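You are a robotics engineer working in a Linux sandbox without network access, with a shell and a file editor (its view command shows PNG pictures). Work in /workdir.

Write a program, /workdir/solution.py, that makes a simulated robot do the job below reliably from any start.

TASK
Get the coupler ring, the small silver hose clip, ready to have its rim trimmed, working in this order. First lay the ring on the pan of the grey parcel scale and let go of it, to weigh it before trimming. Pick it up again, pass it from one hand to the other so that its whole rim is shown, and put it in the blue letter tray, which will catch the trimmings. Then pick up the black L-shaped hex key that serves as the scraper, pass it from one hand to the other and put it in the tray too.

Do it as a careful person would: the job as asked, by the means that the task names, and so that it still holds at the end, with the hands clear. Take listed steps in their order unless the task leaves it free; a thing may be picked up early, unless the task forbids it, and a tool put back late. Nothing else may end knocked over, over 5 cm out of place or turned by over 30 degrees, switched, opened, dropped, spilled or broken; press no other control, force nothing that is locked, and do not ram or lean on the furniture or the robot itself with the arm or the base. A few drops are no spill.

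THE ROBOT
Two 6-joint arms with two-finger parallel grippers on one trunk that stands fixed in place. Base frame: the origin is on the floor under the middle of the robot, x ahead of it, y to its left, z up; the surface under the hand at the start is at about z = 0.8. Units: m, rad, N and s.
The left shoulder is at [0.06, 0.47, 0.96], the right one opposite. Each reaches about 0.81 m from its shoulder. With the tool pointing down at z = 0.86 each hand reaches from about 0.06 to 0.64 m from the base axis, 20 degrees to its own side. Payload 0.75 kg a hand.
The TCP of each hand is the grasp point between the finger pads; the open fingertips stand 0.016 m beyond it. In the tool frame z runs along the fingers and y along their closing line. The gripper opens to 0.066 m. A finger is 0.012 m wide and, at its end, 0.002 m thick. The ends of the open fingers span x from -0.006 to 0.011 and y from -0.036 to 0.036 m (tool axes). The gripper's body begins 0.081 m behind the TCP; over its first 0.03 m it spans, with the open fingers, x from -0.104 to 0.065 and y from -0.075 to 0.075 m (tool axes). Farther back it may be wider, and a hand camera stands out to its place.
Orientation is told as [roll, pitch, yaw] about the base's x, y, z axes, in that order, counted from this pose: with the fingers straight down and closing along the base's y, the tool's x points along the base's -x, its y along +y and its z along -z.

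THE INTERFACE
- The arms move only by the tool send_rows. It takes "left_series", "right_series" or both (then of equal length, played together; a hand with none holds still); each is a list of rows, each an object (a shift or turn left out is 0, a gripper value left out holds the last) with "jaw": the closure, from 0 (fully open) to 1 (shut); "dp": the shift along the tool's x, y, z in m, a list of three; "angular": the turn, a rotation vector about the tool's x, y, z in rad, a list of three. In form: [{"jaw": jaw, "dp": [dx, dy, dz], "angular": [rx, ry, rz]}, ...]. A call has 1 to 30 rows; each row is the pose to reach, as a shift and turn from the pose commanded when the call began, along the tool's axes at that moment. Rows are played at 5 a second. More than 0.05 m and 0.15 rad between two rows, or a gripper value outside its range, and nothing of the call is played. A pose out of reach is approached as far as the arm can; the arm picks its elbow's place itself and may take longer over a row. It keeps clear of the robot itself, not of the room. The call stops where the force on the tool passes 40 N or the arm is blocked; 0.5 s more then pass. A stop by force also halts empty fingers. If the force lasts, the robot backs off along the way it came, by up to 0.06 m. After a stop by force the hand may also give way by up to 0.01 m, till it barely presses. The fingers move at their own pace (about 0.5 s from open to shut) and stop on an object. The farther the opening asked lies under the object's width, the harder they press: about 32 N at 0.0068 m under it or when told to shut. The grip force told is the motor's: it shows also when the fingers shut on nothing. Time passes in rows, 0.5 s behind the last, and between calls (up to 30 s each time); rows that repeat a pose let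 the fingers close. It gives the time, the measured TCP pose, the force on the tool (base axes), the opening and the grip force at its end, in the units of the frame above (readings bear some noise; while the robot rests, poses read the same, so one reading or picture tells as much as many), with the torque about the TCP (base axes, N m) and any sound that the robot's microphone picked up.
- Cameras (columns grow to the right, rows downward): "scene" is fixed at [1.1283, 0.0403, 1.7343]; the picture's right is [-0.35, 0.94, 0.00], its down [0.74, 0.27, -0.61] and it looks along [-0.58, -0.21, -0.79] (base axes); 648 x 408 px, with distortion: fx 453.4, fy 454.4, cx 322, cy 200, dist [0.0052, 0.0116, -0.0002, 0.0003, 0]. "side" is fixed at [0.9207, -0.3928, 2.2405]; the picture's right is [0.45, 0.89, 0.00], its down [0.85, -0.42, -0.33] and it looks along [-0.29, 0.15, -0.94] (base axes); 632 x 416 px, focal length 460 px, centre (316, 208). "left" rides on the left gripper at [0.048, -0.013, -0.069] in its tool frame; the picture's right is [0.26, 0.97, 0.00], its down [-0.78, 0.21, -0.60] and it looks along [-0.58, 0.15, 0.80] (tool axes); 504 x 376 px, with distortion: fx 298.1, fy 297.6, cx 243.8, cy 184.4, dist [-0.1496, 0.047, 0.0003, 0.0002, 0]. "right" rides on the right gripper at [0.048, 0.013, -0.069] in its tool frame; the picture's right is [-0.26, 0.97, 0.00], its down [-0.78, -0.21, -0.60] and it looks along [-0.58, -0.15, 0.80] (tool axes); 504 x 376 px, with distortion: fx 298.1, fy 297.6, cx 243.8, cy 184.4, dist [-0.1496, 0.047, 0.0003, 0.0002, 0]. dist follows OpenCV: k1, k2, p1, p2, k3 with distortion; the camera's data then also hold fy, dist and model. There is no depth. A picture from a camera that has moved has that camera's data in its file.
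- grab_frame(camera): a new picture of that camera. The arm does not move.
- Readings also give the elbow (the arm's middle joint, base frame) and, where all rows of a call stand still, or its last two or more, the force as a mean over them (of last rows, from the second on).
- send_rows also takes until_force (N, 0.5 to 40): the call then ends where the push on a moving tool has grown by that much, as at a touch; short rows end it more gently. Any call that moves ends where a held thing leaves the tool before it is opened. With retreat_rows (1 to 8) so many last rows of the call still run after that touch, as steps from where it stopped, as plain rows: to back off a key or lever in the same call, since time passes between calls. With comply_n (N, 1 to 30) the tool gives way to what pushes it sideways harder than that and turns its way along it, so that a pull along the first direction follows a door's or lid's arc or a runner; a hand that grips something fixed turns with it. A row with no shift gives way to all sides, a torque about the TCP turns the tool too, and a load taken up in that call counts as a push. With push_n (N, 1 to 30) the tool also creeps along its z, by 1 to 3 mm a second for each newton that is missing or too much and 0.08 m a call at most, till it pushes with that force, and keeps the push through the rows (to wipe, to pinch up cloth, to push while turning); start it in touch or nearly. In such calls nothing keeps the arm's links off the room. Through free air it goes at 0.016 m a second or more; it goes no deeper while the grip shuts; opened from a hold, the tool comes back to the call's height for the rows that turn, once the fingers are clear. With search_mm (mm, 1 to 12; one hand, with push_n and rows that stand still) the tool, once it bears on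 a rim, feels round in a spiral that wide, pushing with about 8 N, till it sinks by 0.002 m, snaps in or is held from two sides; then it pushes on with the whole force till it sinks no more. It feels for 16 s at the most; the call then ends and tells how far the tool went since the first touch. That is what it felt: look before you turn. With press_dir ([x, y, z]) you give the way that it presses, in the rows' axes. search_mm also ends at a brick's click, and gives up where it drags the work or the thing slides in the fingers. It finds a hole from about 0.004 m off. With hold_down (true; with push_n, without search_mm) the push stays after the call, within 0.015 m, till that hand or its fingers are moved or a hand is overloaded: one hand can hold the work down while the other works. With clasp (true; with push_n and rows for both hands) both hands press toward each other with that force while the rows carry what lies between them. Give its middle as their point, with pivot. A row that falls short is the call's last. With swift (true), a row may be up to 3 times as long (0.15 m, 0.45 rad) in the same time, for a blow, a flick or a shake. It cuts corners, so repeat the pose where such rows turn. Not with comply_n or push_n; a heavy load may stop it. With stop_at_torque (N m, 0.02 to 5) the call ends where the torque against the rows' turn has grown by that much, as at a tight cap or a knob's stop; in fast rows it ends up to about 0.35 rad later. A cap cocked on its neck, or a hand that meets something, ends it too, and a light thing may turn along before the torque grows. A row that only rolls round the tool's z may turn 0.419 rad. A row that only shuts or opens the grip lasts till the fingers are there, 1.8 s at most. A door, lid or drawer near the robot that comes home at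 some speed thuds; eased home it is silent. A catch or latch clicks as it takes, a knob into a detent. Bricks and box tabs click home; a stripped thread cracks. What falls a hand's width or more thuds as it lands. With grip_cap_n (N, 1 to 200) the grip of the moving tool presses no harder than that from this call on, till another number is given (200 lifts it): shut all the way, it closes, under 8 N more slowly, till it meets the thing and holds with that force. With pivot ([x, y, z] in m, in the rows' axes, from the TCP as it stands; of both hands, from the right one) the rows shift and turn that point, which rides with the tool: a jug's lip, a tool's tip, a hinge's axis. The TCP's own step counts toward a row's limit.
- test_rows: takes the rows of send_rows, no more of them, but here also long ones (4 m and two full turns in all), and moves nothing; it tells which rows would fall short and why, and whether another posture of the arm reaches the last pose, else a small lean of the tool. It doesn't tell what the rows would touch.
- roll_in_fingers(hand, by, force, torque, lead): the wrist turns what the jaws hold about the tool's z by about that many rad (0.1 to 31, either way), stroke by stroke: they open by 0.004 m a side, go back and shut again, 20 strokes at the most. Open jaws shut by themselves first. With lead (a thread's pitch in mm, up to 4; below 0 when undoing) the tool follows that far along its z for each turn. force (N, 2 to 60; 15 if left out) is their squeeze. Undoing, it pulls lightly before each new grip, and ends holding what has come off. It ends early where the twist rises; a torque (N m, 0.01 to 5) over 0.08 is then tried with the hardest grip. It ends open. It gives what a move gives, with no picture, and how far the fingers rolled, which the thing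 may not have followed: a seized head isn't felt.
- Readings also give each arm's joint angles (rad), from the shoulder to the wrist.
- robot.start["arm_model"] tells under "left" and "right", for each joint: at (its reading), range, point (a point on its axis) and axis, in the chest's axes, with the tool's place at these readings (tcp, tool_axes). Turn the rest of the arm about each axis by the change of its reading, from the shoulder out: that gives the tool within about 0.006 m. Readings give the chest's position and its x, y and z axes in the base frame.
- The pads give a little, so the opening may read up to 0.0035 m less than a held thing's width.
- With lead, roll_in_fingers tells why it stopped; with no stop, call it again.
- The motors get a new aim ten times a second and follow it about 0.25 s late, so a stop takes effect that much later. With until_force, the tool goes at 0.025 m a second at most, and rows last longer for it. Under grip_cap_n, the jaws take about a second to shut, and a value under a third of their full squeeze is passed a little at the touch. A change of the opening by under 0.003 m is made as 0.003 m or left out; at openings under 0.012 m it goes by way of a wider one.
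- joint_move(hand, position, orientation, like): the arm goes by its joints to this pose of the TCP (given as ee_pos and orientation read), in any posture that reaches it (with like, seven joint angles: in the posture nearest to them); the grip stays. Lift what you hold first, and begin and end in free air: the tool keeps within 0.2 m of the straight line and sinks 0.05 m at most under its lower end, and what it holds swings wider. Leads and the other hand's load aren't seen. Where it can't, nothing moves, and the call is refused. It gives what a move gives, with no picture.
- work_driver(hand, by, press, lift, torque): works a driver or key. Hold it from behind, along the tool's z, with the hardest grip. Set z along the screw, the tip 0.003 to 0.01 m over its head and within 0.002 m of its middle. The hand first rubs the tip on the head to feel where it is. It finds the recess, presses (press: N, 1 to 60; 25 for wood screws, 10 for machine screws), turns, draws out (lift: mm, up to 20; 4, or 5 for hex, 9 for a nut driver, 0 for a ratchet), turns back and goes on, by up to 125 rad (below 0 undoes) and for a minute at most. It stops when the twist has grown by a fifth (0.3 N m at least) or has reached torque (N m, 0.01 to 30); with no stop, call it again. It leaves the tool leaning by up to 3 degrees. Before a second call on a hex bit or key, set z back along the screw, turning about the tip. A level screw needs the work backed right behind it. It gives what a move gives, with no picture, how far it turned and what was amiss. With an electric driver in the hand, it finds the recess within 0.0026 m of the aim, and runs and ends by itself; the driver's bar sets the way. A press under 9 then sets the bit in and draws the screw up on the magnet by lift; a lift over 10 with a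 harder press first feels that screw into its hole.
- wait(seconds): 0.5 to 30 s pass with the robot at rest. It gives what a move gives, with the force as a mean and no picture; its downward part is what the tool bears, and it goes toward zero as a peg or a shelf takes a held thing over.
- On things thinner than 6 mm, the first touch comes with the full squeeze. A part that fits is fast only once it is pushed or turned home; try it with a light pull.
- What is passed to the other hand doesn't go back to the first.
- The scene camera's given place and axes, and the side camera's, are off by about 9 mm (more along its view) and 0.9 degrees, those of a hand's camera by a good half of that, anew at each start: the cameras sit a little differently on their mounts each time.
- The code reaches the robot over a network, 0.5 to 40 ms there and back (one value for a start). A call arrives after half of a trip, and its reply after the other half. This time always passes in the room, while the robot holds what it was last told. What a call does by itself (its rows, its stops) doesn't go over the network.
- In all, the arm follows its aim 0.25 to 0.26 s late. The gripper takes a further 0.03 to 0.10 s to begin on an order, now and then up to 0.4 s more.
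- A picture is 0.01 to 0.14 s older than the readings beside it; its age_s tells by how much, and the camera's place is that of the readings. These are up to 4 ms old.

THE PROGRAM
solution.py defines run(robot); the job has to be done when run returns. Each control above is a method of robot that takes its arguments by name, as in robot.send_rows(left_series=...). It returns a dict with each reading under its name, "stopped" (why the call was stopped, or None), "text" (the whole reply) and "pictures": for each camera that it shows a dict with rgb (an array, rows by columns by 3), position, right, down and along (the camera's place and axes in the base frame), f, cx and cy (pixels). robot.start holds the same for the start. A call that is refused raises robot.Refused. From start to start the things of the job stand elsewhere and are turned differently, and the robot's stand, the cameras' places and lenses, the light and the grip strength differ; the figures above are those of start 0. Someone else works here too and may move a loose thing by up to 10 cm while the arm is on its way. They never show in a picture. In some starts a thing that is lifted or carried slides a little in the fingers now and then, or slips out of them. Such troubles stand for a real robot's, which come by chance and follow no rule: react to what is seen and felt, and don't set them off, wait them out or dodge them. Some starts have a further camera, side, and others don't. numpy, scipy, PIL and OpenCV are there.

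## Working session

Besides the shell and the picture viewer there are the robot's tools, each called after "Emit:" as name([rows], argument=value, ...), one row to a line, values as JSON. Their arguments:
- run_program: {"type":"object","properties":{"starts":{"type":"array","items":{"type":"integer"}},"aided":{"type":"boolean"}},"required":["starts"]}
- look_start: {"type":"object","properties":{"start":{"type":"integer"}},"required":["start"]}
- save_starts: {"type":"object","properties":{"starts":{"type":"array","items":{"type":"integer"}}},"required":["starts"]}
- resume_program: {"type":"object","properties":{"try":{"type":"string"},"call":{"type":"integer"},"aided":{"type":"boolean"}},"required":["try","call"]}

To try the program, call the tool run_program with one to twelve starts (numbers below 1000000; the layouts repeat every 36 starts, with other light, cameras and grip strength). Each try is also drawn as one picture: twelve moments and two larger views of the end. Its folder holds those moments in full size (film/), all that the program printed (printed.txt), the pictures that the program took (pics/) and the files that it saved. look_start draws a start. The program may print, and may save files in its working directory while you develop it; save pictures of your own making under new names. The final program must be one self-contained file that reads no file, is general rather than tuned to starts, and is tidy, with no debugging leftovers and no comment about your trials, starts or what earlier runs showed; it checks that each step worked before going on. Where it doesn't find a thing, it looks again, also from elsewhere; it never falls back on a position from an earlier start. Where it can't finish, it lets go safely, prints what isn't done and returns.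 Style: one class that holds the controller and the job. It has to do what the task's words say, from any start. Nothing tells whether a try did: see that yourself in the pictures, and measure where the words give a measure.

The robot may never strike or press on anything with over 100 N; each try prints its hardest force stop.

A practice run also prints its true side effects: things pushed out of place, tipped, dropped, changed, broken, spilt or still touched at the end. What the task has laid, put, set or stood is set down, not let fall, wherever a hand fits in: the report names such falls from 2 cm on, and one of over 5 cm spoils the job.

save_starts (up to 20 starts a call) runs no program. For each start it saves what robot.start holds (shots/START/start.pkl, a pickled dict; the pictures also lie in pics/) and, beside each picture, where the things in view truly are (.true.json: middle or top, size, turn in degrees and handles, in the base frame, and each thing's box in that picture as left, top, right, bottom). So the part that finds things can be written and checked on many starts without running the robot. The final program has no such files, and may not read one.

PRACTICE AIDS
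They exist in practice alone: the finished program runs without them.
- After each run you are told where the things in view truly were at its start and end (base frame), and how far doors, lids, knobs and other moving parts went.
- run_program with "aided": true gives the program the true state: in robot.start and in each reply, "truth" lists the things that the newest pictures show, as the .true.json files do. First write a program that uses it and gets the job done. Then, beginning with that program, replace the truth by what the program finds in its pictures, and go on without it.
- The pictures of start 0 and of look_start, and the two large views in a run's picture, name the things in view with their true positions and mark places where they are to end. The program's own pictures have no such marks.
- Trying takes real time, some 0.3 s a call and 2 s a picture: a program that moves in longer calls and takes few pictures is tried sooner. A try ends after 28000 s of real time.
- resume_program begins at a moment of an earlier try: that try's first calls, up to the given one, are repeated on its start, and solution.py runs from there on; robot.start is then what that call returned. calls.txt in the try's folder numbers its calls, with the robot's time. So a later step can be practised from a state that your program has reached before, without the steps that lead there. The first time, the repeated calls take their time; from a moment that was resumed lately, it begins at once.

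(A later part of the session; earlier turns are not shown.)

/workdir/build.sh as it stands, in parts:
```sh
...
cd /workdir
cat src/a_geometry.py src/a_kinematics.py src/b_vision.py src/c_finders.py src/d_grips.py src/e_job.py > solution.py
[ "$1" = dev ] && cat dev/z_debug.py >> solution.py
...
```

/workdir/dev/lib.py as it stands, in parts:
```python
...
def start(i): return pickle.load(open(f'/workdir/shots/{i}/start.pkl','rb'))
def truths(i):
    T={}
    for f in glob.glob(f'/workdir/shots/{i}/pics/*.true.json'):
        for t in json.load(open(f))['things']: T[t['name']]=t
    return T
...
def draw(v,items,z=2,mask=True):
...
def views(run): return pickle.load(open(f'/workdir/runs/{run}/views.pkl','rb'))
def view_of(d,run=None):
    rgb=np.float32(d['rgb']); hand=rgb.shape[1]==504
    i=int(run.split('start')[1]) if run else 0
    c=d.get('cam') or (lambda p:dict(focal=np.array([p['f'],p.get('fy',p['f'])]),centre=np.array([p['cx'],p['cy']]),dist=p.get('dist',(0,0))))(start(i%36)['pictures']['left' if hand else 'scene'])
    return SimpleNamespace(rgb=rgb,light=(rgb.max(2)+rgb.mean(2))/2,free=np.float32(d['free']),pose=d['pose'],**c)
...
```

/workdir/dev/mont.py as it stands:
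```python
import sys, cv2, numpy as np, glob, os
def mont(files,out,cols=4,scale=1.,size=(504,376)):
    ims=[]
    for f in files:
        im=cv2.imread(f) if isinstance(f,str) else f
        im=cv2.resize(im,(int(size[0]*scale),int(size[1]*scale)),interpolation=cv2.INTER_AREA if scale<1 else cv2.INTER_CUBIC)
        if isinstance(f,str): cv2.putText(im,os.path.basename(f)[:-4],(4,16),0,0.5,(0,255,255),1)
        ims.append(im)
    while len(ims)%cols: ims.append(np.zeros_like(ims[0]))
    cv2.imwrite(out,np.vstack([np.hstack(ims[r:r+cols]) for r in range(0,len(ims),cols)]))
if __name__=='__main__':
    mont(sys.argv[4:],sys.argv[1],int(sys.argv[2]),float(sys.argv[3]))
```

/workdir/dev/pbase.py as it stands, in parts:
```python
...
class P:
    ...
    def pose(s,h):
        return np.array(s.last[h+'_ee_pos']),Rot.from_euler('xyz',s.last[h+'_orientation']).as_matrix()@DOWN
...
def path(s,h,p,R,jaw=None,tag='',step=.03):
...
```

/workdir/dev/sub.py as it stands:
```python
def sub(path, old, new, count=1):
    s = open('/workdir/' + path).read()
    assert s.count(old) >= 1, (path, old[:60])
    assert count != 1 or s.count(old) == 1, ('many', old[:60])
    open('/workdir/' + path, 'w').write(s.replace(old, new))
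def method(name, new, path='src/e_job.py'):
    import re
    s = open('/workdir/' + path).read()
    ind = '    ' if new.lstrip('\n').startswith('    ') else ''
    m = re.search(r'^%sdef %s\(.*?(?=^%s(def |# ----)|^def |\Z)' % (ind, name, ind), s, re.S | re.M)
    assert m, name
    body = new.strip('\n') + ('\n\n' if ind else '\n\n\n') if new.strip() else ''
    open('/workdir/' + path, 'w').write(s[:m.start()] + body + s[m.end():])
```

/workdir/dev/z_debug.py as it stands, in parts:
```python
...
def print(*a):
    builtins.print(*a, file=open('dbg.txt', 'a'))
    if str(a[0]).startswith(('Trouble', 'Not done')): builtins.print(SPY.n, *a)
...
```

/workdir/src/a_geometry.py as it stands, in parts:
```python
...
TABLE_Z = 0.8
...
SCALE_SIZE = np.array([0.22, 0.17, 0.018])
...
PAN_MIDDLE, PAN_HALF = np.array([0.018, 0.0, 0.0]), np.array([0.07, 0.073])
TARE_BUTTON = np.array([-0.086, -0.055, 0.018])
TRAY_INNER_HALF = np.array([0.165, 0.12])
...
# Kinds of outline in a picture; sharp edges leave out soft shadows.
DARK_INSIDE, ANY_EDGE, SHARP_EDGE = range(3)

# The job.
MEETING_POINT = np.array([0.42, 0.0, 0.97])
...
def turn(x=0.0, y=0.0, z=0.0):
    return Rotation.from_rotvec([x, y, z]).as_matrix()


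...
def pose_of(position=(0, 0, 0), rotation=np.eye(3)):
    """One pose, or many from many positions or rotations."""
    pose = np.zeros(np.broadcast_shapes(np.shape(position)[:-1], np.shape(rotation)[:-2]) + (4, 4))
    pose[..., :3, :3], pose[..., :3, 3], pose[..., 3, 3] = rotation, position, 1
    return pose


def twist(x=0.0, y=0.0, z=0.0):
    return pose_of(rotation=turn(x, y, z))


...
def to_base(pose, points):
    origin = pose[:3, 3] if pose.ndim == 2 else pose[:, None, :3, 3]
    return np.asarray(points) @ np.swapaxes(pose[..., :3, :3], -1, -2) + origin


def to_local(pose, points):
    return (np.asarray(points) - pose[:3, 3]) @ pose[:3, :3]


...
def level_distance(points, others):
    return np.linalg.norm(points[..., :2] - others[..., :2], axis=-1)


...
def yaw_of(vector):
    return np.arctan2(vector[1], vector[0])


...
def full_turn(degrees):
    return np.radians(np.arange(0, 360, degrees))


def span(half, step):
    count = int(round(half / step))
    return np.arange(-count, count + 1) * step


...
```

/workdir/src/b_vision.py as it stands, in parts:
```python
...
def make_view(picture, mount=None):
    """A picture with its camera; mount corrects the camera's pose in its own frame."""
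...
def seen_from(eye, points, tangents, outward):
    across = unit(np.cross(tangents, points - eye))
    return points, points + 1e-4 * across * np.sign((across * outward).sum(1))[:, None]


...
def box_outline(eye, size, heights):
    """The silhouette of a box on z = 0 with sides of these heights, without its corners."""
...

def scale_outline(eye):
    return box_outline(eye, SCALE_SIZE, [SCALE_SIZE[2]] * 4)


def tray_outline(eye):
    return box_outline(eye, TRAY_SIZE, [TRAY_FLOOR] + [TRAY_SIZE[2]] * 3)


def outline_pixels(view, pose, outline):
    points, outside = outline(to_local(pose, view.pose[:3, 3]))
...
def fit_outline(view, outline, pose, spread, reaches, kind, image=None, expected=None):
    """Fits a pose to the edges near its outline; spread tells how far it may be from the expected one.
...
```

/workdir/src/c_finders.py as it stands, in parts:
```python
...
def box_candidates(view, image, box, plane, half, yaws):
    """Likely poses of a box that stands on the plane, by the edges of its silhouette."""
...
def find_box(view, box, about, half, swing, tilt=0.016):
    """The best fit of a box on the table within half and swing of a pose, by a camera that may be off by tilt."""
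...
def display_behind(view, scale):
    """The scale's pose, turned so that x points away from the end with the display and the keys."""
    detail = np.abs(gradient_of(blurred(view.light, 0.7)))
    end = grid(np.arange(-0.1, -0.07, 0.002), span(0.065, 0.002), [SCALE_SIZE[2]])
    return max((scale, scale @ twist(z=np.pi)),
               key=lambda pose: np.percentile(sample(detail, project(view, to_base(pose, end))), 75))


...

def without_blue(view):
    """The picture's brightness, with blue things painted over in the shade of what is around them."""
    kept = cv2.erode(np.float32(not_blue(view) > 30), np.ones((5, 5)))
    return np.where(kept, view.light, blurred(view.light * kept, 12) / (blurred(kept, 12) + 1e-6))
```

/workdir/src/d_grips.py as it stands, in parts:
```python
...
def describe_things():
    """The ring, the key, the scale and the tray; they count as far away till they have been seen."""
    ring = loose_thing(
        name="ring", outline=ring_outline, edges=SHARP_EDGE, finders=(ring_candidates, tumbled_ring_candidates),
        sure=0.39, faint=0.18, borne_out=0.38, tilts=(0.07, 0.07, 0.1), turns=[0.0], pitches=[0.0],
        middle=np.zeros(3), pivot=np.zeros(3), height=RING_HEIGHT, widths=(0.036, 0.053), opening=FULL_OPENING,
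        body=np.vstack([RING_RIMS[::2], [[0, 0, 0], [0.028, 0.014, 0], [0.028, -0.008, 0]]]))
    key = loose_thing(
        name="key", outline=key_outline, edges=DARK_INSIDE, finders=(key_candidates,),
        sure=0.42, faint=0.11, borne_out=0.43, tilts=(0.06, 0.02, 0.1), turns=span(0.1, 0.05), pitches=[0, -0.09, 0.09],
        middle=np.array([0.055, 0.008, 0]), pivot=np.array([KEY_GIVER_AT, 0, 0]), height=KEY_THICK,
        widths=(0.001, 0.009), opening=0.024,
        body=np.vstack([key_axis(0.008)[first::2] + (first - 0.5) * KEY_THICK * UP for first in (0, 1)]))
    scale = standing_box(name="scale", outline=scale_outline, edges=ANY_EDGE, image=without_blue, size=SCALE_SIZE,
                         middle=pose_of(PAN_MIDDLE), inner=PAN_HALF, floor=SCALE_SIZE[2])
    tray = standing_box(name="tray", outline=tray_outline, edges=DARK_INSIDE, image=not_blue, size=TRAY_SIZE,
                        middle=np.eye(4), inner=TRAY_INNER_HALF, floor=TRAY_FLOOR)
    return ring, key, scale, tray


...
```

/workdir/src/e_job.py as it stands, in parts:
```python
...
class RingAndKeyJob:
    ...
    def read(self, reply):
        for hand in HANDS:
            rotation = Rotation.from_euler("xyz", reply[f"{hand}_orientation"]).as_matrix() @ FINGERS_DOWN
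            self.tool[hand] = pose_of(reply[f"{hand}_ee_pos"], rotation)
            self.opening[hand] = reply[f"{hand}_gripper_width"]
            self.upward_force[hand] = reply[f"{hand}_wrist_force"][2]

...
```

View /workdir/v/a.png

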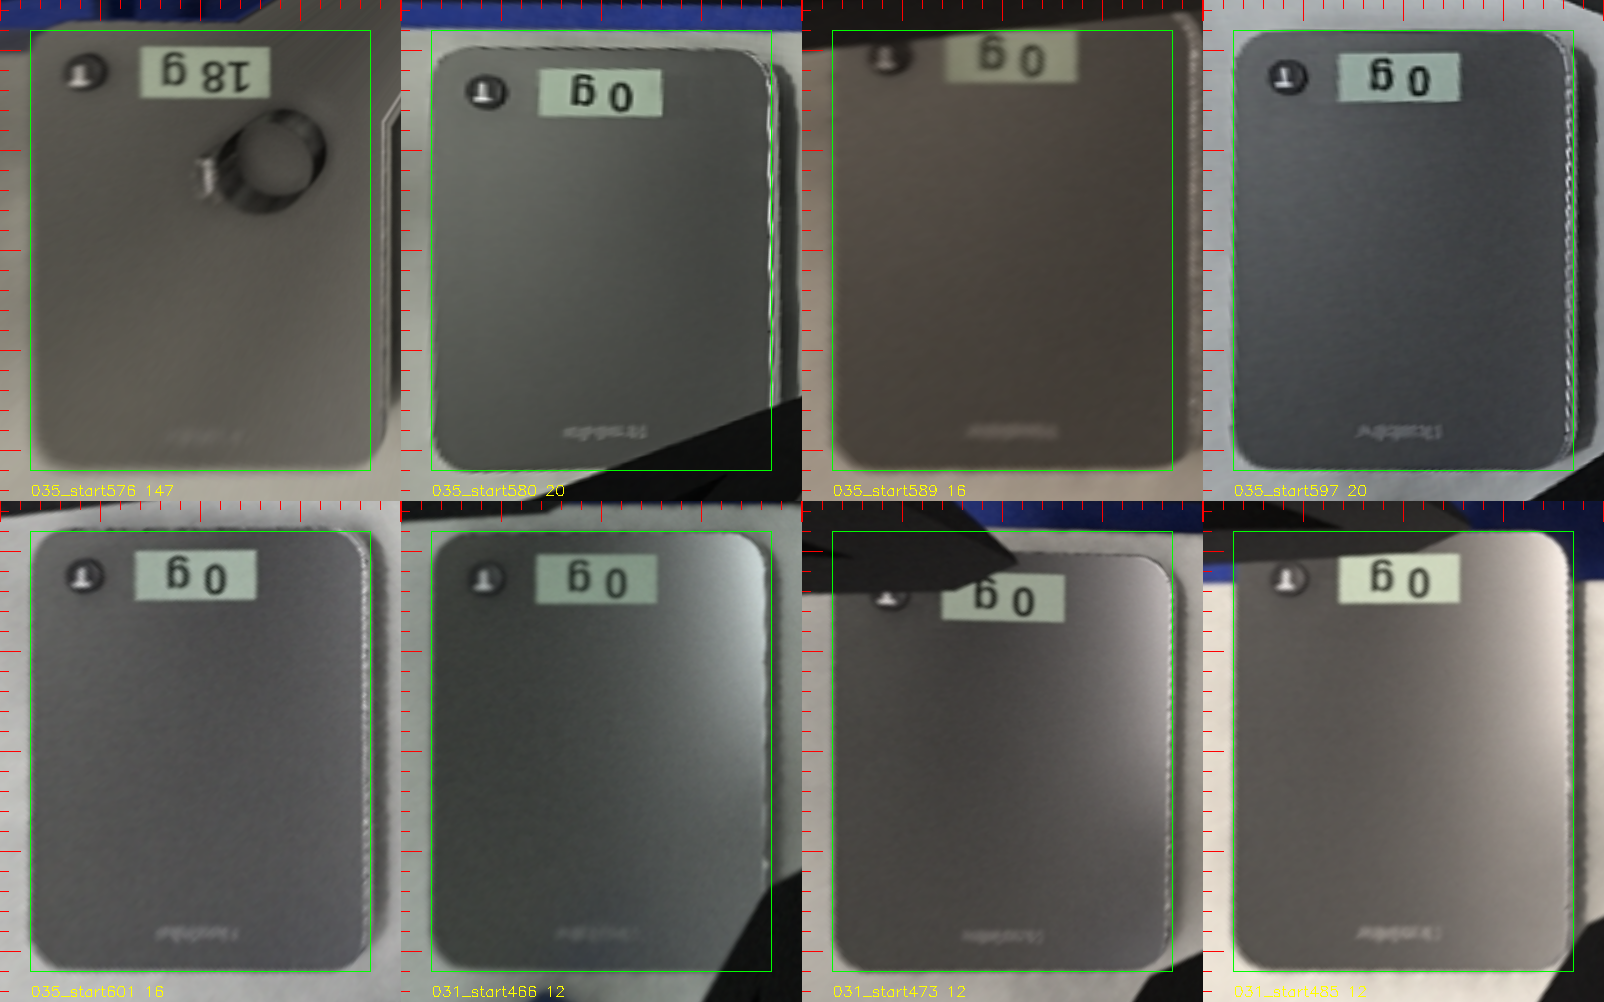

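```bash
cd /workdir; cat > dev/t_scl2.py <<'EOF'
exec(open('/workdir/dev/lib.py').read())
def tr(t,name):
    t=t['things'] if isinstance(t,dict) else t
    return next((x for x in t if name in x['name']),None)
ring,key,scale,tray=describe_things()
def rect(eye,middle,half,n,inset):
    parts=[]
    for axis,way in product((0,1),(-1,1)):
        outward,along=np.eye(3)[axis]*way,np.eye(3)[1-axis]
        pts=middle+outward*half[axis]+np.linspace(-1,1,n[axis])[:,None]*along*(half[1-axis]-inset)
        parts.append(seen_from(eye,pts,along,outward))
    return tuple(np.vstack(p) for p in zip(*parts))
disp=lambda eye:rect(eye,np.array([-.0865,0,.018]),(.012,.0305),(10,5),.003)
top=lambda eye:rect(eye,np.array([0,0,.018]),(.11,.085),(20,20),.02)
old=lambda eye:box_outline(eye,SCALE_SIZE,[SCALE_SIZE[2]]*4)
join=lambda *fs:lambda eye:tuple(np.vstack(p) for p in zip(*[f(eye) for f in fs]))
light=lambda v:v.light; low=lambda v:v.rgb.min(2); rg=lambda v:v.rgb[...,:2].mean(2)
VAR={'old_blue':(old,without_blue),'old_light':(old,light),'d_blue':(join(old,disp),without_blue),'d_light':(join(old,disp),light),'d_rg':(join(old,disp),rg),'top_rg':(join(top,disp),rg)}
if __name__=='__main__':
  res=[]
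  for run in sorted(sum((glob.glob(f'runs/{p}_start*') for p in sys.argv[2:]),[])):
    run=run[5:]
    if not os.path.exists(f'runs/{run}/views.pkl'): continue
    last=None; V=views(run)
    for d in V:
        if d['kind']!='box' or d['what']!='scale' or d['rgb'].shape[1]!=504: continue
        if last is not None and np.allclose(last,d['pose'],atol=1e-3): continue
        last=d['pose']; v=view_of(d,run); fits={}
        for k,(o,f) in VAR.items():
            scale.outline,scale.image=o,f; fit=find_box(v,scale,*d['args']); fits[k]=(fit.pose,fit.support,fit.shown)
        other=next((e for e in V if e['n']==d['n'] and e['kind'] in('sight','refit')),None)
        res.append(dict(run=run,n=d['n'],fits=fits,truth=d['truth'],other=other and (other['what'],other['fit'],other['support']),cam=d['pose'],args=d['args'],tool=d['tool']))
  pickle.dump(res,open(f'/tmp/scl/var{sys.argv[1]}.pkl','wb')); print(len(res),'views')
EOF
(OMP_NUM_THREADS=1 python3 dev/t_scl2.py a 035 033 &  OMP_NUM_THREADS=1 python3 dev/t_scl2.py b 034 031 030; wait)
cat > /tmp/t_ev.py <<'EOF'
exec(open('/workdir/dev/t_scl2.py').read().split("if __name__")[0])
res=pickle.load(open('/tmp/scl/vara.pkl','rb'))+pickle.load(open('/tmp/scl/varb.pkl','rb'))
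E={k:[] for k in res[0]['fits']}
for r in res:
    if not r['other'] or r['other'][0]!='ring' or not r['truth']: continue
    o,sc=tr(r['truth'],'hose clip'),tr(r['truth'],'scale pan')
    if not o or not sc or o['tilt']>10: continue
    p=np.array(o['centre'][:2])-.0035*np.array([np.cos(np.radians(o['yaw']-90)),np.sin(np.radians(o['yaw']-90))])
    true=turn(z=-np.radians(sc['yaw']+90))[:2,:2]@(p-sc['top'][:2])+[.018,0]
    row={}
    for k,(P,s,sh) in r['fits'].items():
        loc=to_local(P,r['other'][1][:3,3])[:2]; ok=s*sh**.5>.42 and sh>.3
        row[k]=np.linalg.norm(loc-true)*1e3 if ok else np.nan; E[k].append(row[k])
    if np.nanmax(list(row.values())+[0])>14: print(r['run'],r['n'],{k:np.round(x) for k,x in row.items()})
for k,e in E.items(): print(k,len(e),np.isnan(e).sum(),np.nanpercentile(e,[50,75,90,95,100]).round(1))
EOF
python3 /tmp/t_ev.py | sed 's/np.float64//g'
```

```text
82 views
105 views
033_start1008 61 {'old_blue': (19.0), 'old_light': (1.0), 'd_blue': (1.0), 'd_light': (0.0), 'd_rg': (0.0), 'top_rg': (2.0)}
035_start576 102 {'old_blue': (22.0), 'old_light': (2.0), 'd_blue': (2.0), 'd_light': (3.0), 'd_rg': (3.0), 'top_rg': (3.0)}
035_start576 103 {'old_blue': (14.0), 'old_light': (2.0), 'd_blue': (2.0), 'd_light': (3.0), 'd_rg': (3.0), 'top_rg': (3.0)}
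035_start576 106 {'old_blue': (34.0), 'old_light': (37.0), 'd_blue': (nan), 'd_light': (7.0), 'd_rg': (9.0), 'top_rg': (2.0)}
035_start576 141 {'old_blue': (23.0), 'old_light': (3.0), 'd_blue': (2.0), 'd_light': (2.0), 'd_rg': (3.0), 'top_rg': (3.0)}
035_start576 147 {'old_blue': (21.0), 'old_light': (11.0), 'd_blue': (3.0), 'd_light': (10.0), 'd_rg': (3.0), 'top_rg': (5.0)}
035_start578 67 {'old_blue': (18.0), 'old_light': (11.0), 'd_blue': (3.0), 'd_light': (3.0), 'd_rg': (8.0), 'top_rg': (17.0)}
035_start578 79 {'old_blue': (6.0), 'old_light': (13.0), 'd_blue': (5.0), 'd_light': (5.0), 'd_rg': (5.0), 'top_rg': (16.0)}
035_start594 64 {'old_blue': (22.0), 'old_light': (22.0), 'd_blue': (1.0), 'd_light': (1.0), 'd_rg': (1.0), 'top_rg': (3.0)}
035_start597 64 {'old_blue': (21.0), 'old_light': (21.0), 'd_blue': (21.0), 'd_light': (21.0), 'd_rg': (21.0), 'top_rg': (10.0)}
031_start470 61 {'old_blue': (7.0), 'old_light': (17.0), 'd_blue': (27.0), 'd_light': (11.0), 'd_rg': (11.0), 'top_rg': (2.0)}
031_start476 81 {'old_blue': (9.0), 'old_light': (17.0), 'd_blue': (0.0), 'd_light': (0.0), 'd_rg': (1.0), 'top_rg': (1.0)}
031_start485 59 {'old_blue': (12.0), 'old_light': (21.0), 'd_blue': (14.0), 'd_light': (6.0), 'd_rg': (6.0), 'top_rg': (32.0)}
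031_start485 75 {'old_blue': (15.0), 'old_light': (3.0), 'd_blue': (4.0), 'd_light': (2.0), 'd_rg': (4.0), 'top_rg': (1.0)}
old_blue 82 1 [ 2.9  6.2 15.1 21.4 34.4]
old_light 82 1 [ 2.3  4.  10.9 17.1 36.8]
d_blue 82 4 [ 1.5  3.4  5.2  8.  26.9]
d_light 82 3 [ 1.8  3.5  5.6  8.  21.3]
d_rg 82 5 [ 1.8  3.5  5.8  8.  21.5]
top_rg 82 5 [ 1.7  3.4  4.5  8.5 31.9]
```

```bash
cd /workdir; cat dev/t_first.py; ls shots | wc -l
cat > /tmp/t_sc2.py <<'EOF'
exec(open('/workdir/dev/t_scl2.py').read().split("if __name__")[0])
k=sys.argv[1]; scale.outline,scale.image=VAR[k]; out=[]
for i in sorted(map(int,os.listdir('shots'))):
    S=start(i); T=truths(i); sc=next(t for n,t in T.items() if 'scale pan' in n)
    scene=make_view(S['pictures']['scene'])
    rough=find_box(scene,scale,pose_of([.42,0,TABLE_Z]),(.2,.5),np.pi).pose
    fits=[find_box(scene,scale,rough@twist(z=q),.1,.15) for q in full_turn(90)]
    o=sorted(fits,key=lambda f:-f.clearness); P=o[0].pose
    err=np.linalg.norm(to_base(P,PAN_MIDDLE)[:2]-sc['top'][:2]); dy=(np.degrees(yaw_of(P[:3,0]))-sc['yaw']-90+180)%360-180
    dy2=(np.degrees(yaw_of(display_behind(scene,P)[:3,0]))-sc['yaw']-90+180)%360-180
    out.append((i,err*1e3,dy,dy2,o[0].support,o[0].clearness-o[1].clearness))
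    if err>.045 or abs(dy)>8 or o[0].support<.52: print(k,np.round(out[-1],2),flush=True)
a=np.array(out); print(k,len(a),'err',np.percentile(a[:,1],[50,90,100]).round(0),'support',np.percentile(a[:,4],[0,10,50]).round(2),'lead',np.percentile(a[:,5],[0,10,50]).round(3))
EOF
(OMP_NUM_THREADS=1 python3 /tmp/t_sc2.py d_light > /tmp/o1.txt &  OMP_NUM_THREADS=1 python3 /tmp/t_sc2.py d_blue > /tmp/o2.txt; wait); cat /tmp/o1.txt /tmp/o2.txt
```

```text
"""first sight on saved starts; prints only what stands out"""
exec(open('/workdir/dev/lib.py').read())
cv2.setNumThreads(1)
from multiprocessing import Pool
class R:
    Refused=KeyError
def wrap(a): return (a+180)%360-180
what=sys.argv[1]
def one(i):
    r=R(); r.start=start(i); T=truths(i)
    T.setdefault('parcel scale',dict(centre=np.array(T['parcel scale pan']['top'])-[.018,0,0],yaw=T['parcel scale pan']['yaw']))
    j=RingAndKeyJob(r); out=f'{i} L{i%36:2d}'; bad=False; stats={}
    if 'm' in what:
      for h in HANDS:
        p=r.start['pictures'][h]; tool=make_view(p).pose@np.linalg.inv(j.camera_on_tool[h])
        s=camera_mount(p,tool,j.opening[h]).support; out+=f' {h[0]}{s:.2f}'; bad|=s<.85; stats[h]=s
    scene=make_view(r.start['pictures']['scene'])
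    if 'b' in what:
      for box,c,half,name in ((j.scale,[.42,0],(.2,.5),'parcel scale'),(j.tray,[.65,0],(.25,.45),'rack letter tray')):
        fit=max(j.first_sight(box,scene,c,half),key=lambda f:f.clearness); t=T[name]; tp=np.array(t.get('centre',t.get('top')))
        e=1000*level_distance(box.pose[:3,3],tp); y=wrap(np.degrees(yaw_of(box.pose[:3,0]))-t["yaw"]-90)
        out+=f' | {box.name} s{fit.support:.2f} e{e:3.0f} y{y:5.0f}'; bad|=fit.support<.55 or e>45 or abs(y)>4
        stats[box.name+' s'],stats[box.name+' e'],stats[box.name+' y']=fit.support,e,abs(y)
      j.scene_error=(np.array(T['parcel scale']['centre'])-j.scale.pose[:3,3])*[1,1,0]
    if 't' in what:
      for th,name in ((j.ring,'hose clip'),(j.key,'hex key')):
        g=j.scene_guesses(scene,th)
        if name not in T: out+=f' | {th.name} not in view'; bad=True; continue
        d=[level_distance(to_base(p,th.middle),np.array(T[name]['centre'])) for p in g]
        k=[n for n,x in enumerate(d) if x<0.05]
        out+=f' | {th.name} rank {k[0] if k else None}/{len(g)}'; bad|=k[:1]!=[0]
    return out,bad,stats
ids=[int(a) for a in sys.argv[2:]] or sorted(map(int,os.listdir('shots')))
with Pool(2) as p: res=p.map(one,ids,1)
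for out,bad,_ in res:
    if bad or len(ids)<20: print(out)
for k in res[0][2]: print(k,np.percentile([s[k] for _,_,s in res],[0,5,50,95,100]))
206
Still running in the background as job /tmp/bash_jobs.1000/3076172a0a71 (pid 14561).
```

```bash
cat /tmp/o1.txt /tmp/o2.txt | cut -c1-150 | tail -70
```

```text
d_light [10.   63.93  0.8   0.8   0.74  0.07]
d_light [12.   65.34 -0.82 -0.82  0.73  0.1 ]
d_light [13.   48.49  0.21  0.21  0.73  0.08]
d_light [16.   62.41 -0.64 -0.64  0.71  0.16]
d_light [18.   69.69  1.44  1.44  0.73  0.12]
d_light [200.    26.4  178.57  -1.43   0.65   0.01]
d_light [201.    35.58 179.64  -0.36   0.57   0.01]
d_light [ 236.     49.36 -178.86    1.14    0.65    0.01]
d_light [237.    80.   179.77  -0.23   0.6    0.05]
d_light [243.    48.58   0.01   0.01   0.7    0.12]
d_light [273.    25.07   1.28   1.28   0.49   0.  ]
d_light [299.    48.93   0.19   0.19   0.75   0.11]
d_light [300.    47.2  179.91  -0.09   0.67   0.04]
d_light [304.    57.2   -1.52  -1.52   0.69   0.12]
d_light [337.    61.57  -1.03  -1.03   0.66   0.06]
d_light [359.    39.06 179.31  -0.69   0.43   0.01]
d_light [466.   222.79 -30.06 -30.06   0.54   0.04]
d_light 206 err [ 19.  40. 223.] support [0.43 0.62 0.71] lead [0.001 0.042 0.106]
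d_blue [ 2.   58.87  0.7   0.7   0.74  0.07]
d_blue [10.   63.94  0.8   0.8   0.75  0.08]
d_blue [12.   67.51 -0.14 -0.14  0.68  0.08]
d_blue [13.   45.99  0.44  0.44  0.73  0.08]
d_blue [  14.     26.38 -179.71    0.29    0.59    0.03]
d_blue [ 35.   201.89  -1.43  -1.43   0.52   0.06]
d_blue [200.    25.22 179.59  -0.41   0.65   0.03]
d_blue [205.    25.47  -0.43  -0.43   0.51   0.06]
d_blue [232.    13.36   3.26   3.26   0.51   0.  ]
d_blue [ 236.     49.46 -178.85    1.15    0.64    0.02]
d_blue [237.    74.39   0.28   0.28   0.55   0.03]
d_blue [243.    46.75   0.09   0.09   0.7    0.12]
d_blue [266.    44.14 179.54  -0.46   0.58   0.01]
d_blue [273.    25.12   1.29   1.29   0.5    0.  ]
d_blue [299.    47.87   0.14   0.14   0.75   0.11]
d_blue [300.    19.29 179.42  -0.58   0.63   0.07]
d_blue [337.    62.87  -1.05  -1.05   0.63   0.06]
d_blue [359.    37.73 179.09  -0.91   0.44   0.03]
d_blue 206 err [ 19.  38. 202.] support [0.44 0.59 0.69] lead [0.001 0.03  0.099]
```

```bash
cd /workdir; cat > /tmp/t_ev2.py <<'EOF'
exec(open('/workdir/dev/t_scl2.py').read().split("if __name__")[0])
res=pickle.load(open('/tmp/scl/vara.pkl','rb'))+pickle.load(open('/tmp/scl/varb.pkl','rb'))
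os.system('rm -f /tmp/scl/*.jpg'); O=VAR['d_light'][0]
ok=lambda f:f[1]*f[2]**.5>.42 and f[2]>.3
for r in res:
    a,b=r['fits']['d_blue'],r['fits']['d_light']
    dd=level_distance(to_base(a[0],[0,0,.018]),to_base(b[0],[0,0,.018]))
    if (ok(a) or ok(b)) and (dd>.007 or min(a[1],b[1])<.6):
        print(r['run'],r['n'],'%.0f'%(dd*1e3),np.round(a[1:],2),np.round(b[1:],2))
        d=next(d for d in views(r['run']) if d['n']==r['n'] and d['kind']=='box'); v=view_of(d,r['run'])
        cv2.imwrite(f'/tmp/scl/{r["run"]}_{r["n"]:03d}.jpg',draw(v,[(a[0],O,(255,100,0)),(b[0],O,(0,255,0))],1))
for k in res[0]['fits']: print(k,np.percentile([r['fits'][k][1] for r in res if r['fits'][k][2]>.5],[0,5,25,50]).round(2))
EOF
python3 /tmp/t_ev2.py; python3 dev/mont.py v/a.png 5 0.75 $(ls /tmp/scl/*.jpg | head -25)
```

```text
033_start1008 123 13 [0.73 0.49] [0.67 0.54]
035_start576 57 0 [0.58 0.7 ] [0.6  0.68]
035_start576 61 2 [0.51 0.86] [0.62 0.86]
035_start576 68 1 [0.57 0.53] [0.61 0.53]
035_start576 106 3 [0.5  0.68] [0.6  0.68]
035_start576 141 0 [0.59 0.85] [0.66 0.85]
035_start576 147 12 [0.84 0.84] [0.82 0.85]
035_start576 282 21 [0.44 0.54] [0.61 0.62]
035_start576 286 18 [0.69 0.85] [0.78 0.86]
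035_start580 63 1 [0.67 0.66] [0.6  0.67]
035_start612 142 24 [0.49 0.55] [0.7  0.44]
031_start470 61 19 [0.7  0.42] [0.7  0.45]
031_start470 112 9 [0.71 0.4 ] [0.68 0.38]
031_start476 12 9 [0.84 0.66] [0.84 0.68]
031_start485 59 8 [0.77 0.43] [0.8  0.47]
031_start491 49 5 [0.73 0.75] [0.46 0.74]
031_start491 51 4 [0.74 0.75] [0.47 0.74]
031_start491 55 1 [0.56 0.62] [0.62 0.63]
031_start491 132 0 [0.59 0.75] [0.58 0.75]
031_start494 12 8 [0.67 0.84] [0.68 0.86]
031_start494 59 6 [0.44 0.53] [0.67 0.56]
old_blue [0.51 0.61 0.74 0.8 ]
old_light [0.51 0.65 0.75 0.8 ]
d_blue [0.37 0.51 0.67 0.74]
d_light [0.46 0.6  0.68 0.78]
d_rg [0.46 0.58 0.68 0.77]
top_rg [0.46 0.58 0.68 0.77]
```

View /workdir/v/a.png

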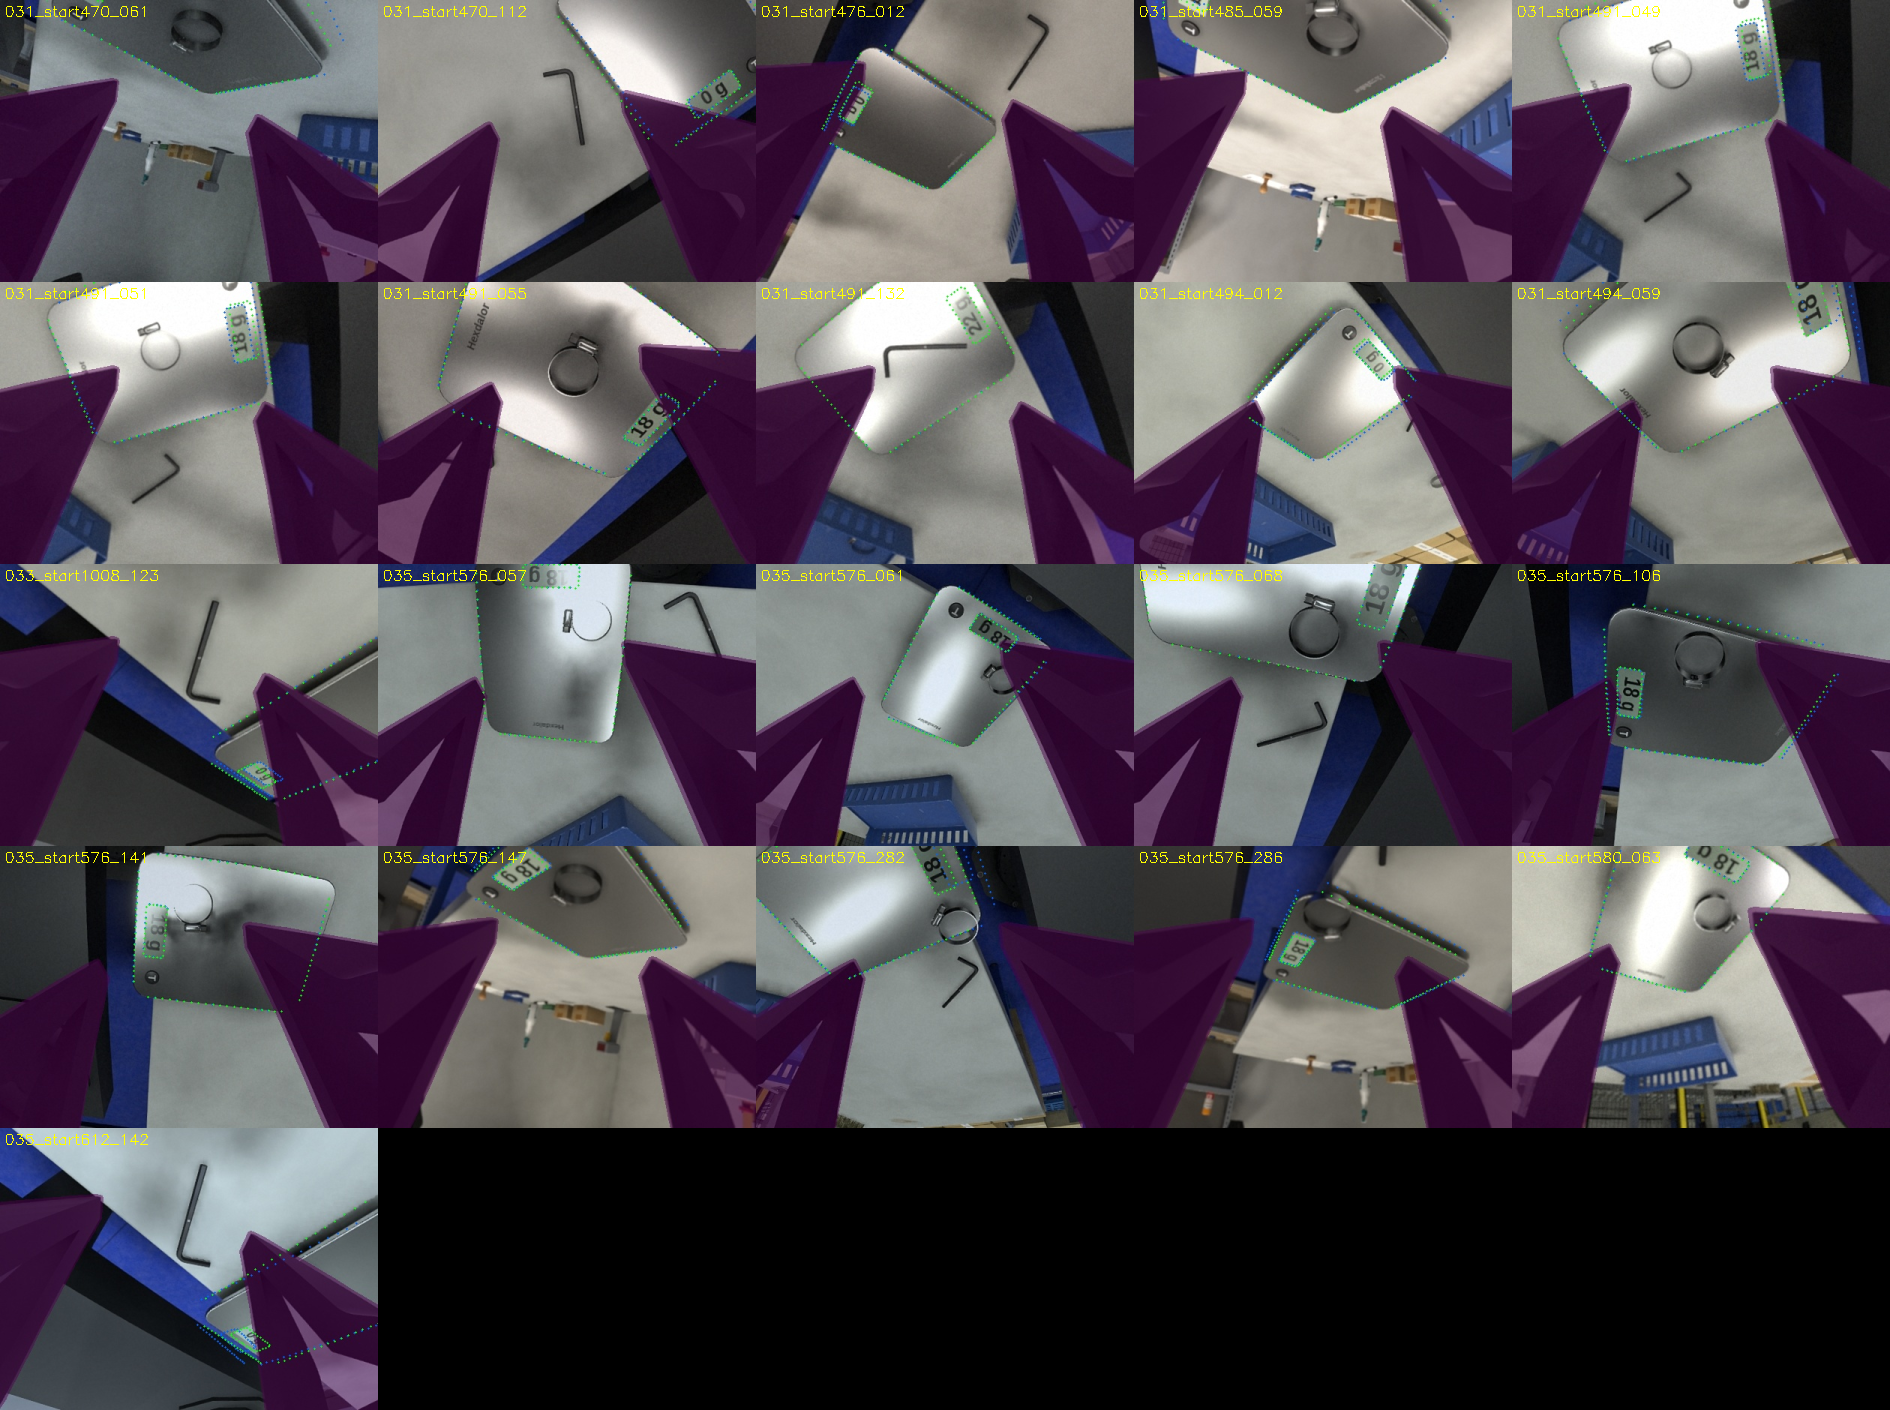

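```bash
cd /workdir; grep -n "def span" -A6 src/a_geometry.py; cp -r src /tmp/src_bak_035; python3 - <<'EOF'
exec(open('/workdir/dev/sub.py').read())
sub('src/a_geometry.py','''TARE_BUTTON =''','''DISPLAY_MIDDLE, DISPLAY_HALF = np.array([-0.0865, 0.0, 0.018]), np.array([0.012, 0.0305])
TARE_BUTTON =''')
sub('src/a_geometry.py','''DARK_INSIDE, ANY_EDGE, SHARP_EDGE = range(3)
''','''DARK_INSIDE, ANY_EDGE, SHARP_EDGE = range(3)
CLOSE_VIEW = 0.7
''')
sub('src/b_vision.py','''def scale_outline(eye):
    return box_outline(eye, SCALE_SIZE, [SCALE_SIZE[2]] * 4)
''','''def scale_outline(eye):
    """From close by, the display is part of it too."""
    parts = [box_outline(eye, SCALE_SIZE, [SCALE_SIZE[2]] * 4)]
    for axis, way in product((0, 1), (-1, 1)) if np.linalg.norm(eye) < CLOSE_VIEW else []:
        outward, along = np.eye(3)[axis] * way, np.eye(3)[1 - axis]
        points = outward * DISPLAY_HALF[axis] + span(DISPLAY_HALF[1 - axis] - 0.003, 0.005)[:, None] * along
        parts.append(seen_from(eye, DISPLAY_MIDDLE + points, along, outward))
    return tuple(np.vstack(part) for part in zip(*parts))
''')
sub('src/c_finders.py','''def without_blue(view):
    """The picture's brightness, with blue things painted over in the shade of what is around them."""
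''','''def scale_image(view):
    """The picture's brightness; from afar the tray could pass for the scale, so blue things are painted over."""
    if view.pose[2, 3] < TABLE_Z + CLOSE_VIEW:
        return view.light
''')
sub('src/d_grips.py','image=without_blue','image=scale_image')
EOF
cat > /tmp/t_turn.py <<'EOF'
exec(open('/workdir/dev/lib.py').read())
ring,key,scale,tray=describe_things(); print(len(scale_outline(np.array([0,0,.3]))[0]))
out=[]
for run in sorted(sum((glob.glob(f'runs/{p}_start*') for p in sys.argv[1:]),[])):
    run=run[5:]
    if not os.path.exists(f'runs/{run}/views.pkl'): continue
    d=next((d for d in views(run) if d['kind']=='box' and d['what']=='scale' and d['rgb'].shape[1]==504),None)
    if d is None: continue
    v=view_of(d,run); a=d['args']
    c=[find_box(v,scale,a[0]@twist(z=q),*a[1:]).clearness for q in full_turn(90)]
    out.append(c); print(run,np.round(c,2))
EOF
(OMP_NUM_THREADS=1 python3 /tmp/t_turn.py 035 033 029 028 > /tmp/o1.txt &  OMP_NUM_THREADS=1 python3 /tmp/t_turn.py 031 030 027 > /tmp/o2.txt; wait); cat /tmp/o1.txt /tmp/o2.txt
```

```text
150:def span(half, step):
151-    count = int(round(half / step))
152-    return np.arange(-count, count + 1) * step
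153-
154-
155-def nearest_first(half, step):
156-    return np.array(sorted(span(half, step), key=abs))
116
028_start432 [0.74 0.41 0.52 0.42]
028_start433 [0.71 0.35 0.55 0.34]
028_start434 [0.84 0.4  0.63 0.38]
028_start436 [0.68 0.41 0.51 0.42]
028_start440 [0.73 0.39 0.58 0.38]
028_start441 [0.73 0.39 0.55 0.38]
028_start443 [0.76 0.42 0.56 0.39]
028_start444 [0.77 0.44 0.57 0.41]
028_start447 [0.59 0.3  0.49 0.35]
028_start448 [0.68 0.39 0.52 0.4 ]
028_start449 [0.81 0.32 0.56 0.34]
028_start450 [0.68 0.4  0.51 0.39]
029_start453 [0.73 0.41 0.56 0.38]
029_start454 [0.76 0.48 0.56 0.4 ]
029_start457 [0.63 0.41 0.52 0.4 ]
029_start458 [0.61 0.4  0.48 0.37]
029_start459 [0.65 0.4  0.53 0.37]
029_start460 [0.77 0.35 0.55 0.35]
029_start461 [0.66 0.35 0.53 0.31]
029_start463 [0.64 0.36 0.51 0.34]
029_start464 [0.71 0.36 0.55 0.32]
029_start465 [0.7  0.38 0.54 0.39]
029_start466 [0.43 0.45 0.47 0.44]
029_start467 [0.62 0.31 0.44 0.35]
033_start1008 [0.77 0.41 0.53 0.43]
035_start576 [0.79 0.42 0.57 0.44]
035_start578 [0.77 0.39 0.6  0.41]
035_start580 [0.76 0.43 0.54 0.42]
035_start586 [0.83 0.4  0.63 0.41]
035_start587 [0.77 0.44 0.56 0.4 ]
035_start588 [0.67 0.43 0.53 0.42]
035_start589 [0.69 0.49 0.59 0.48]
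035_start594 [0.82 0.41 0.61 0.38]
035_start597 [0.78 0.39 0.56 0.37]
035_start601 [0.84 0.42 0.62 0.39]
035_start606 [0.79 0.4  0.59 0.39]
035_start612 [0.75 0.41 0.53 0.4 ]
116
027_start204 [0.66 0.41 0.52 0.38]
027_start221 [0.58 0.3  0.46 0.27]
027_start235 [0.54 0.3  0.47 0.37]
027_start239 [0.7  0.38 0.46 0.31]
027_start246 [0.78 0.37 0.56 0.38]
027_start252 [0.8  0.43 0.57 0.44]
027_start262 [0.68 0.41 0.51 0.36]
027_start276 [0.68 0.36 0.47 0.36]
027_start294 [0.39 0.3  0.48 0.27]
027_start318 [0.79 0.41 0.56 0.38]
027_start327 [0.78 0.38 0.55 0.36]
027_start337 [0.76 0.46 0.58 0.46]
031_start466 [0.83 0.37 0.58 0.38]
031_start470 [0.58 0.32 0.48 0.33]
031_start473 [0.77 0.34 0.59 0.34]
031_start476 [0.68 0.38 0.52 0.37]
031_start479 [0.77 0.39 0.6  0.37]
031_start482 [0.56 0.38 0.43 0.33]
031_start485 [0.76 0.33 0.56 0.36]
031_start488 [0.74 0.38 0.52 0.38]
031_start491 [0.57 0.35 0.47 0.33]
031_start494 [0.64 0.38 0.51 0.33]
031_start497 [0.66 0.36 0.64 0.34]
031_start500 [0.69 0.35 0.53 0.28]
```

```bash
cd /workdir; cat > /tmp/t_v.py <<'EOF'
exec(open('/workdir/dev/lib.py').read())
ring,key,scale,tray=describe_things(); ims=[]
for run in ('027_start294','031_start497','027_start235'):
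    d=next((d for d in views(run) if d['kind']=='box' and d['what']=='scale' and d['rgb'].shape[1]==504),None)
    v=view_of(d,run); a=d['args']; print(a[0][:3,3],yaw_of(a[0][:3,0]),a[1:],d['support'],d['fit'][:3,3])
    f=[find_box(v,scale,a[0]@twist(z=q),*a[1:]) for q in (0,np.pi)]
    ims.append(draw(v,[(f[0].pose,scale_outline,(0,255,0)),(f[1].pose,scale_outline,(0,0,255)),(a[0],scale_outline,(255,255,0))],1))
cv2.imwrite('v/a.png',np.hstack(ims))
EOF
python3 /tmp/t_v.py
```

```text
[0.3253 0.0037 0.8   ] -0.0180098616476482 (0.085, 0.12, 0.04) 0.7823789360119574 [ 0.3352 -0.0091  0.7868]
[0.2537 0.0537 0.8   ] 0.005767444548041431 (0.085, 0.12, 0.04) 0.8620429503488052 [ 0.3219 -0.0086  0.781 ]
[ 0.3449 -0.1263  0.8   ] -0.01415207010415962 (0.085, 0.12, 0.04) 0.7034224273195084 [ 0.3272 -0.1317  0.8128]
```

View /workdir/v/a.png

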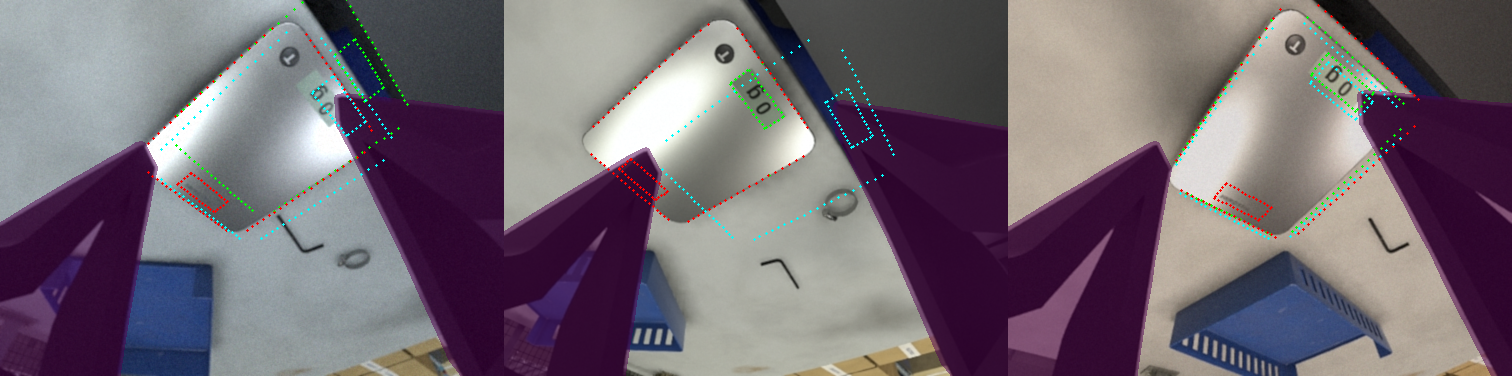

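```bash
cd /workdir; cat > dev/t_scl3.py <<'EOF'
exec(open('/workdir/dev/lib.py').read())
ring,key,scale,tray=describe_things()
plain=SimpleNamespace(**vars(scale)); plain.outline=lambda eye:box_outline(eye,SCALE_SIZE,[SCALE_SIZE[2]]*4)
spread=[0.03,0.03,0.016,.04,.04,.1]
def variants(view,about):
    image,plane=view.light,pose_of([*about[:2,3],TABLE_Z]); yaws=yaw_of(about[:3,0])+span(.12,.045); half=np.add(.085,[.22,.22])
    A=box_candidates(view,image,scale,plane,half,yaws); B=box_candidates(view,image,plain,plane,half,yaws)
    f=lambda p,r,o=scale.outline,e=None:fit_outline(view,o,p,spread,r,ANY_EDGE,image,e)
    best=lambda fs:max(fs,key=lambda x:x.clearness)
    R=(20,10,5,3,2)
    out={'A':best(f(p,R) for p in A),'B':best(f(p,R) for p in B),'A10':best(f(p,R[1:]) for p in A),
         'Bplain':best(f(f(p,R[:2],plain.outline).pose,R[2:],e=p) for p in B)}
    return {k:(x.pose,x.support,x.shown,x.clearness) for k,x in out.items()}
res=[]
for run in sorted(sum((glob.glob(f'runs/{p}_start*') for p in sys.argv[2:]),[])):
    run=run[5:]
    if not os.path.exists(f'runs/{run}/views.pkl') or run=='029_start466': continue
    last=None
    for d in views(run):
        if d['kind']!='box' or d['what']!='scale' or d['rgb'].shape[1]!=504: continue
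        if last is not None and np.allclose(last,d['pose'],atol=1e-3): continue
        last=d['pose']; res.append(dict(run=run,n=d['n'],fits=variants(view_of(d,run),d['args'][0])))
pickle.dump(res,open(f'/tmp/scl/s{sys.argv[1]}.pkl','wb')); print(len(res),'views')
EOF
(OMP_NUM_THREADS=1 python3 dev/t_scl3.py a 035 033 029 &  OMP_NUM_THREADS=1 python3 dev/t_scl3.py b 031 027 028; wait)
cat > /tmp/t_ev3.py <<'EOF'
exec(open('/workdir/dev/lib.py').read())
res=pickle.load(open('/tmp/scl/sa.pkl','rb'))+pickle.load(open('/tmp/scl/sb.pkl','rb'))
from itertools import combinations
K=list(res[0]['fits']); sets=[(k,) for k in K]+list(combinations(K,2))
for s in sets:
    miss=[];rej=0;n=0
    for r in res:
        b=max(r['fits'].values(),key=lambda f:f[3])
        if b[3]<.5 or b[2]<.45: continue
        n+=1; f=max((r['fits'][k] for k in s),key=lambda f:f[3])
        if f[3]<.42: rej+=1
        elif level_distance(to_base(f[0],[0,0,.018]),to_base(b[0],[0,0,.018]))>.012: miss.append((r['run'],r['n'],round(f[3],2),round(b[3],2)))
    print(s,n,'rejected',rej,'wrong',len(miss),miss[:0])
EOF
python3 /tmp/t_ev3.py
```

```text
166 views
222 views
('A',) 270 rejected 5 wrong 5 []
('B',) 270 rejected 2 wrong 6 []
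('A10',) 270 rejected 5 wrong 11 []
('Bplain',) 270 rejected 2 wrong 14 []
('A', 'B') 270 rejected 0 wrong 1 []
('A', 'A10') 270 rejected 0 wrong 2 []
('A', 'Bplain') 270 rejected 0 wrong 1 []
('B', 'A10') 270 rejected 1 wrong 4 []
('B', 'Bplain') 270 rejected 1 wrong 5 []
('A10', 'Bplain') 270 rejected 1 wrong 6 []
```

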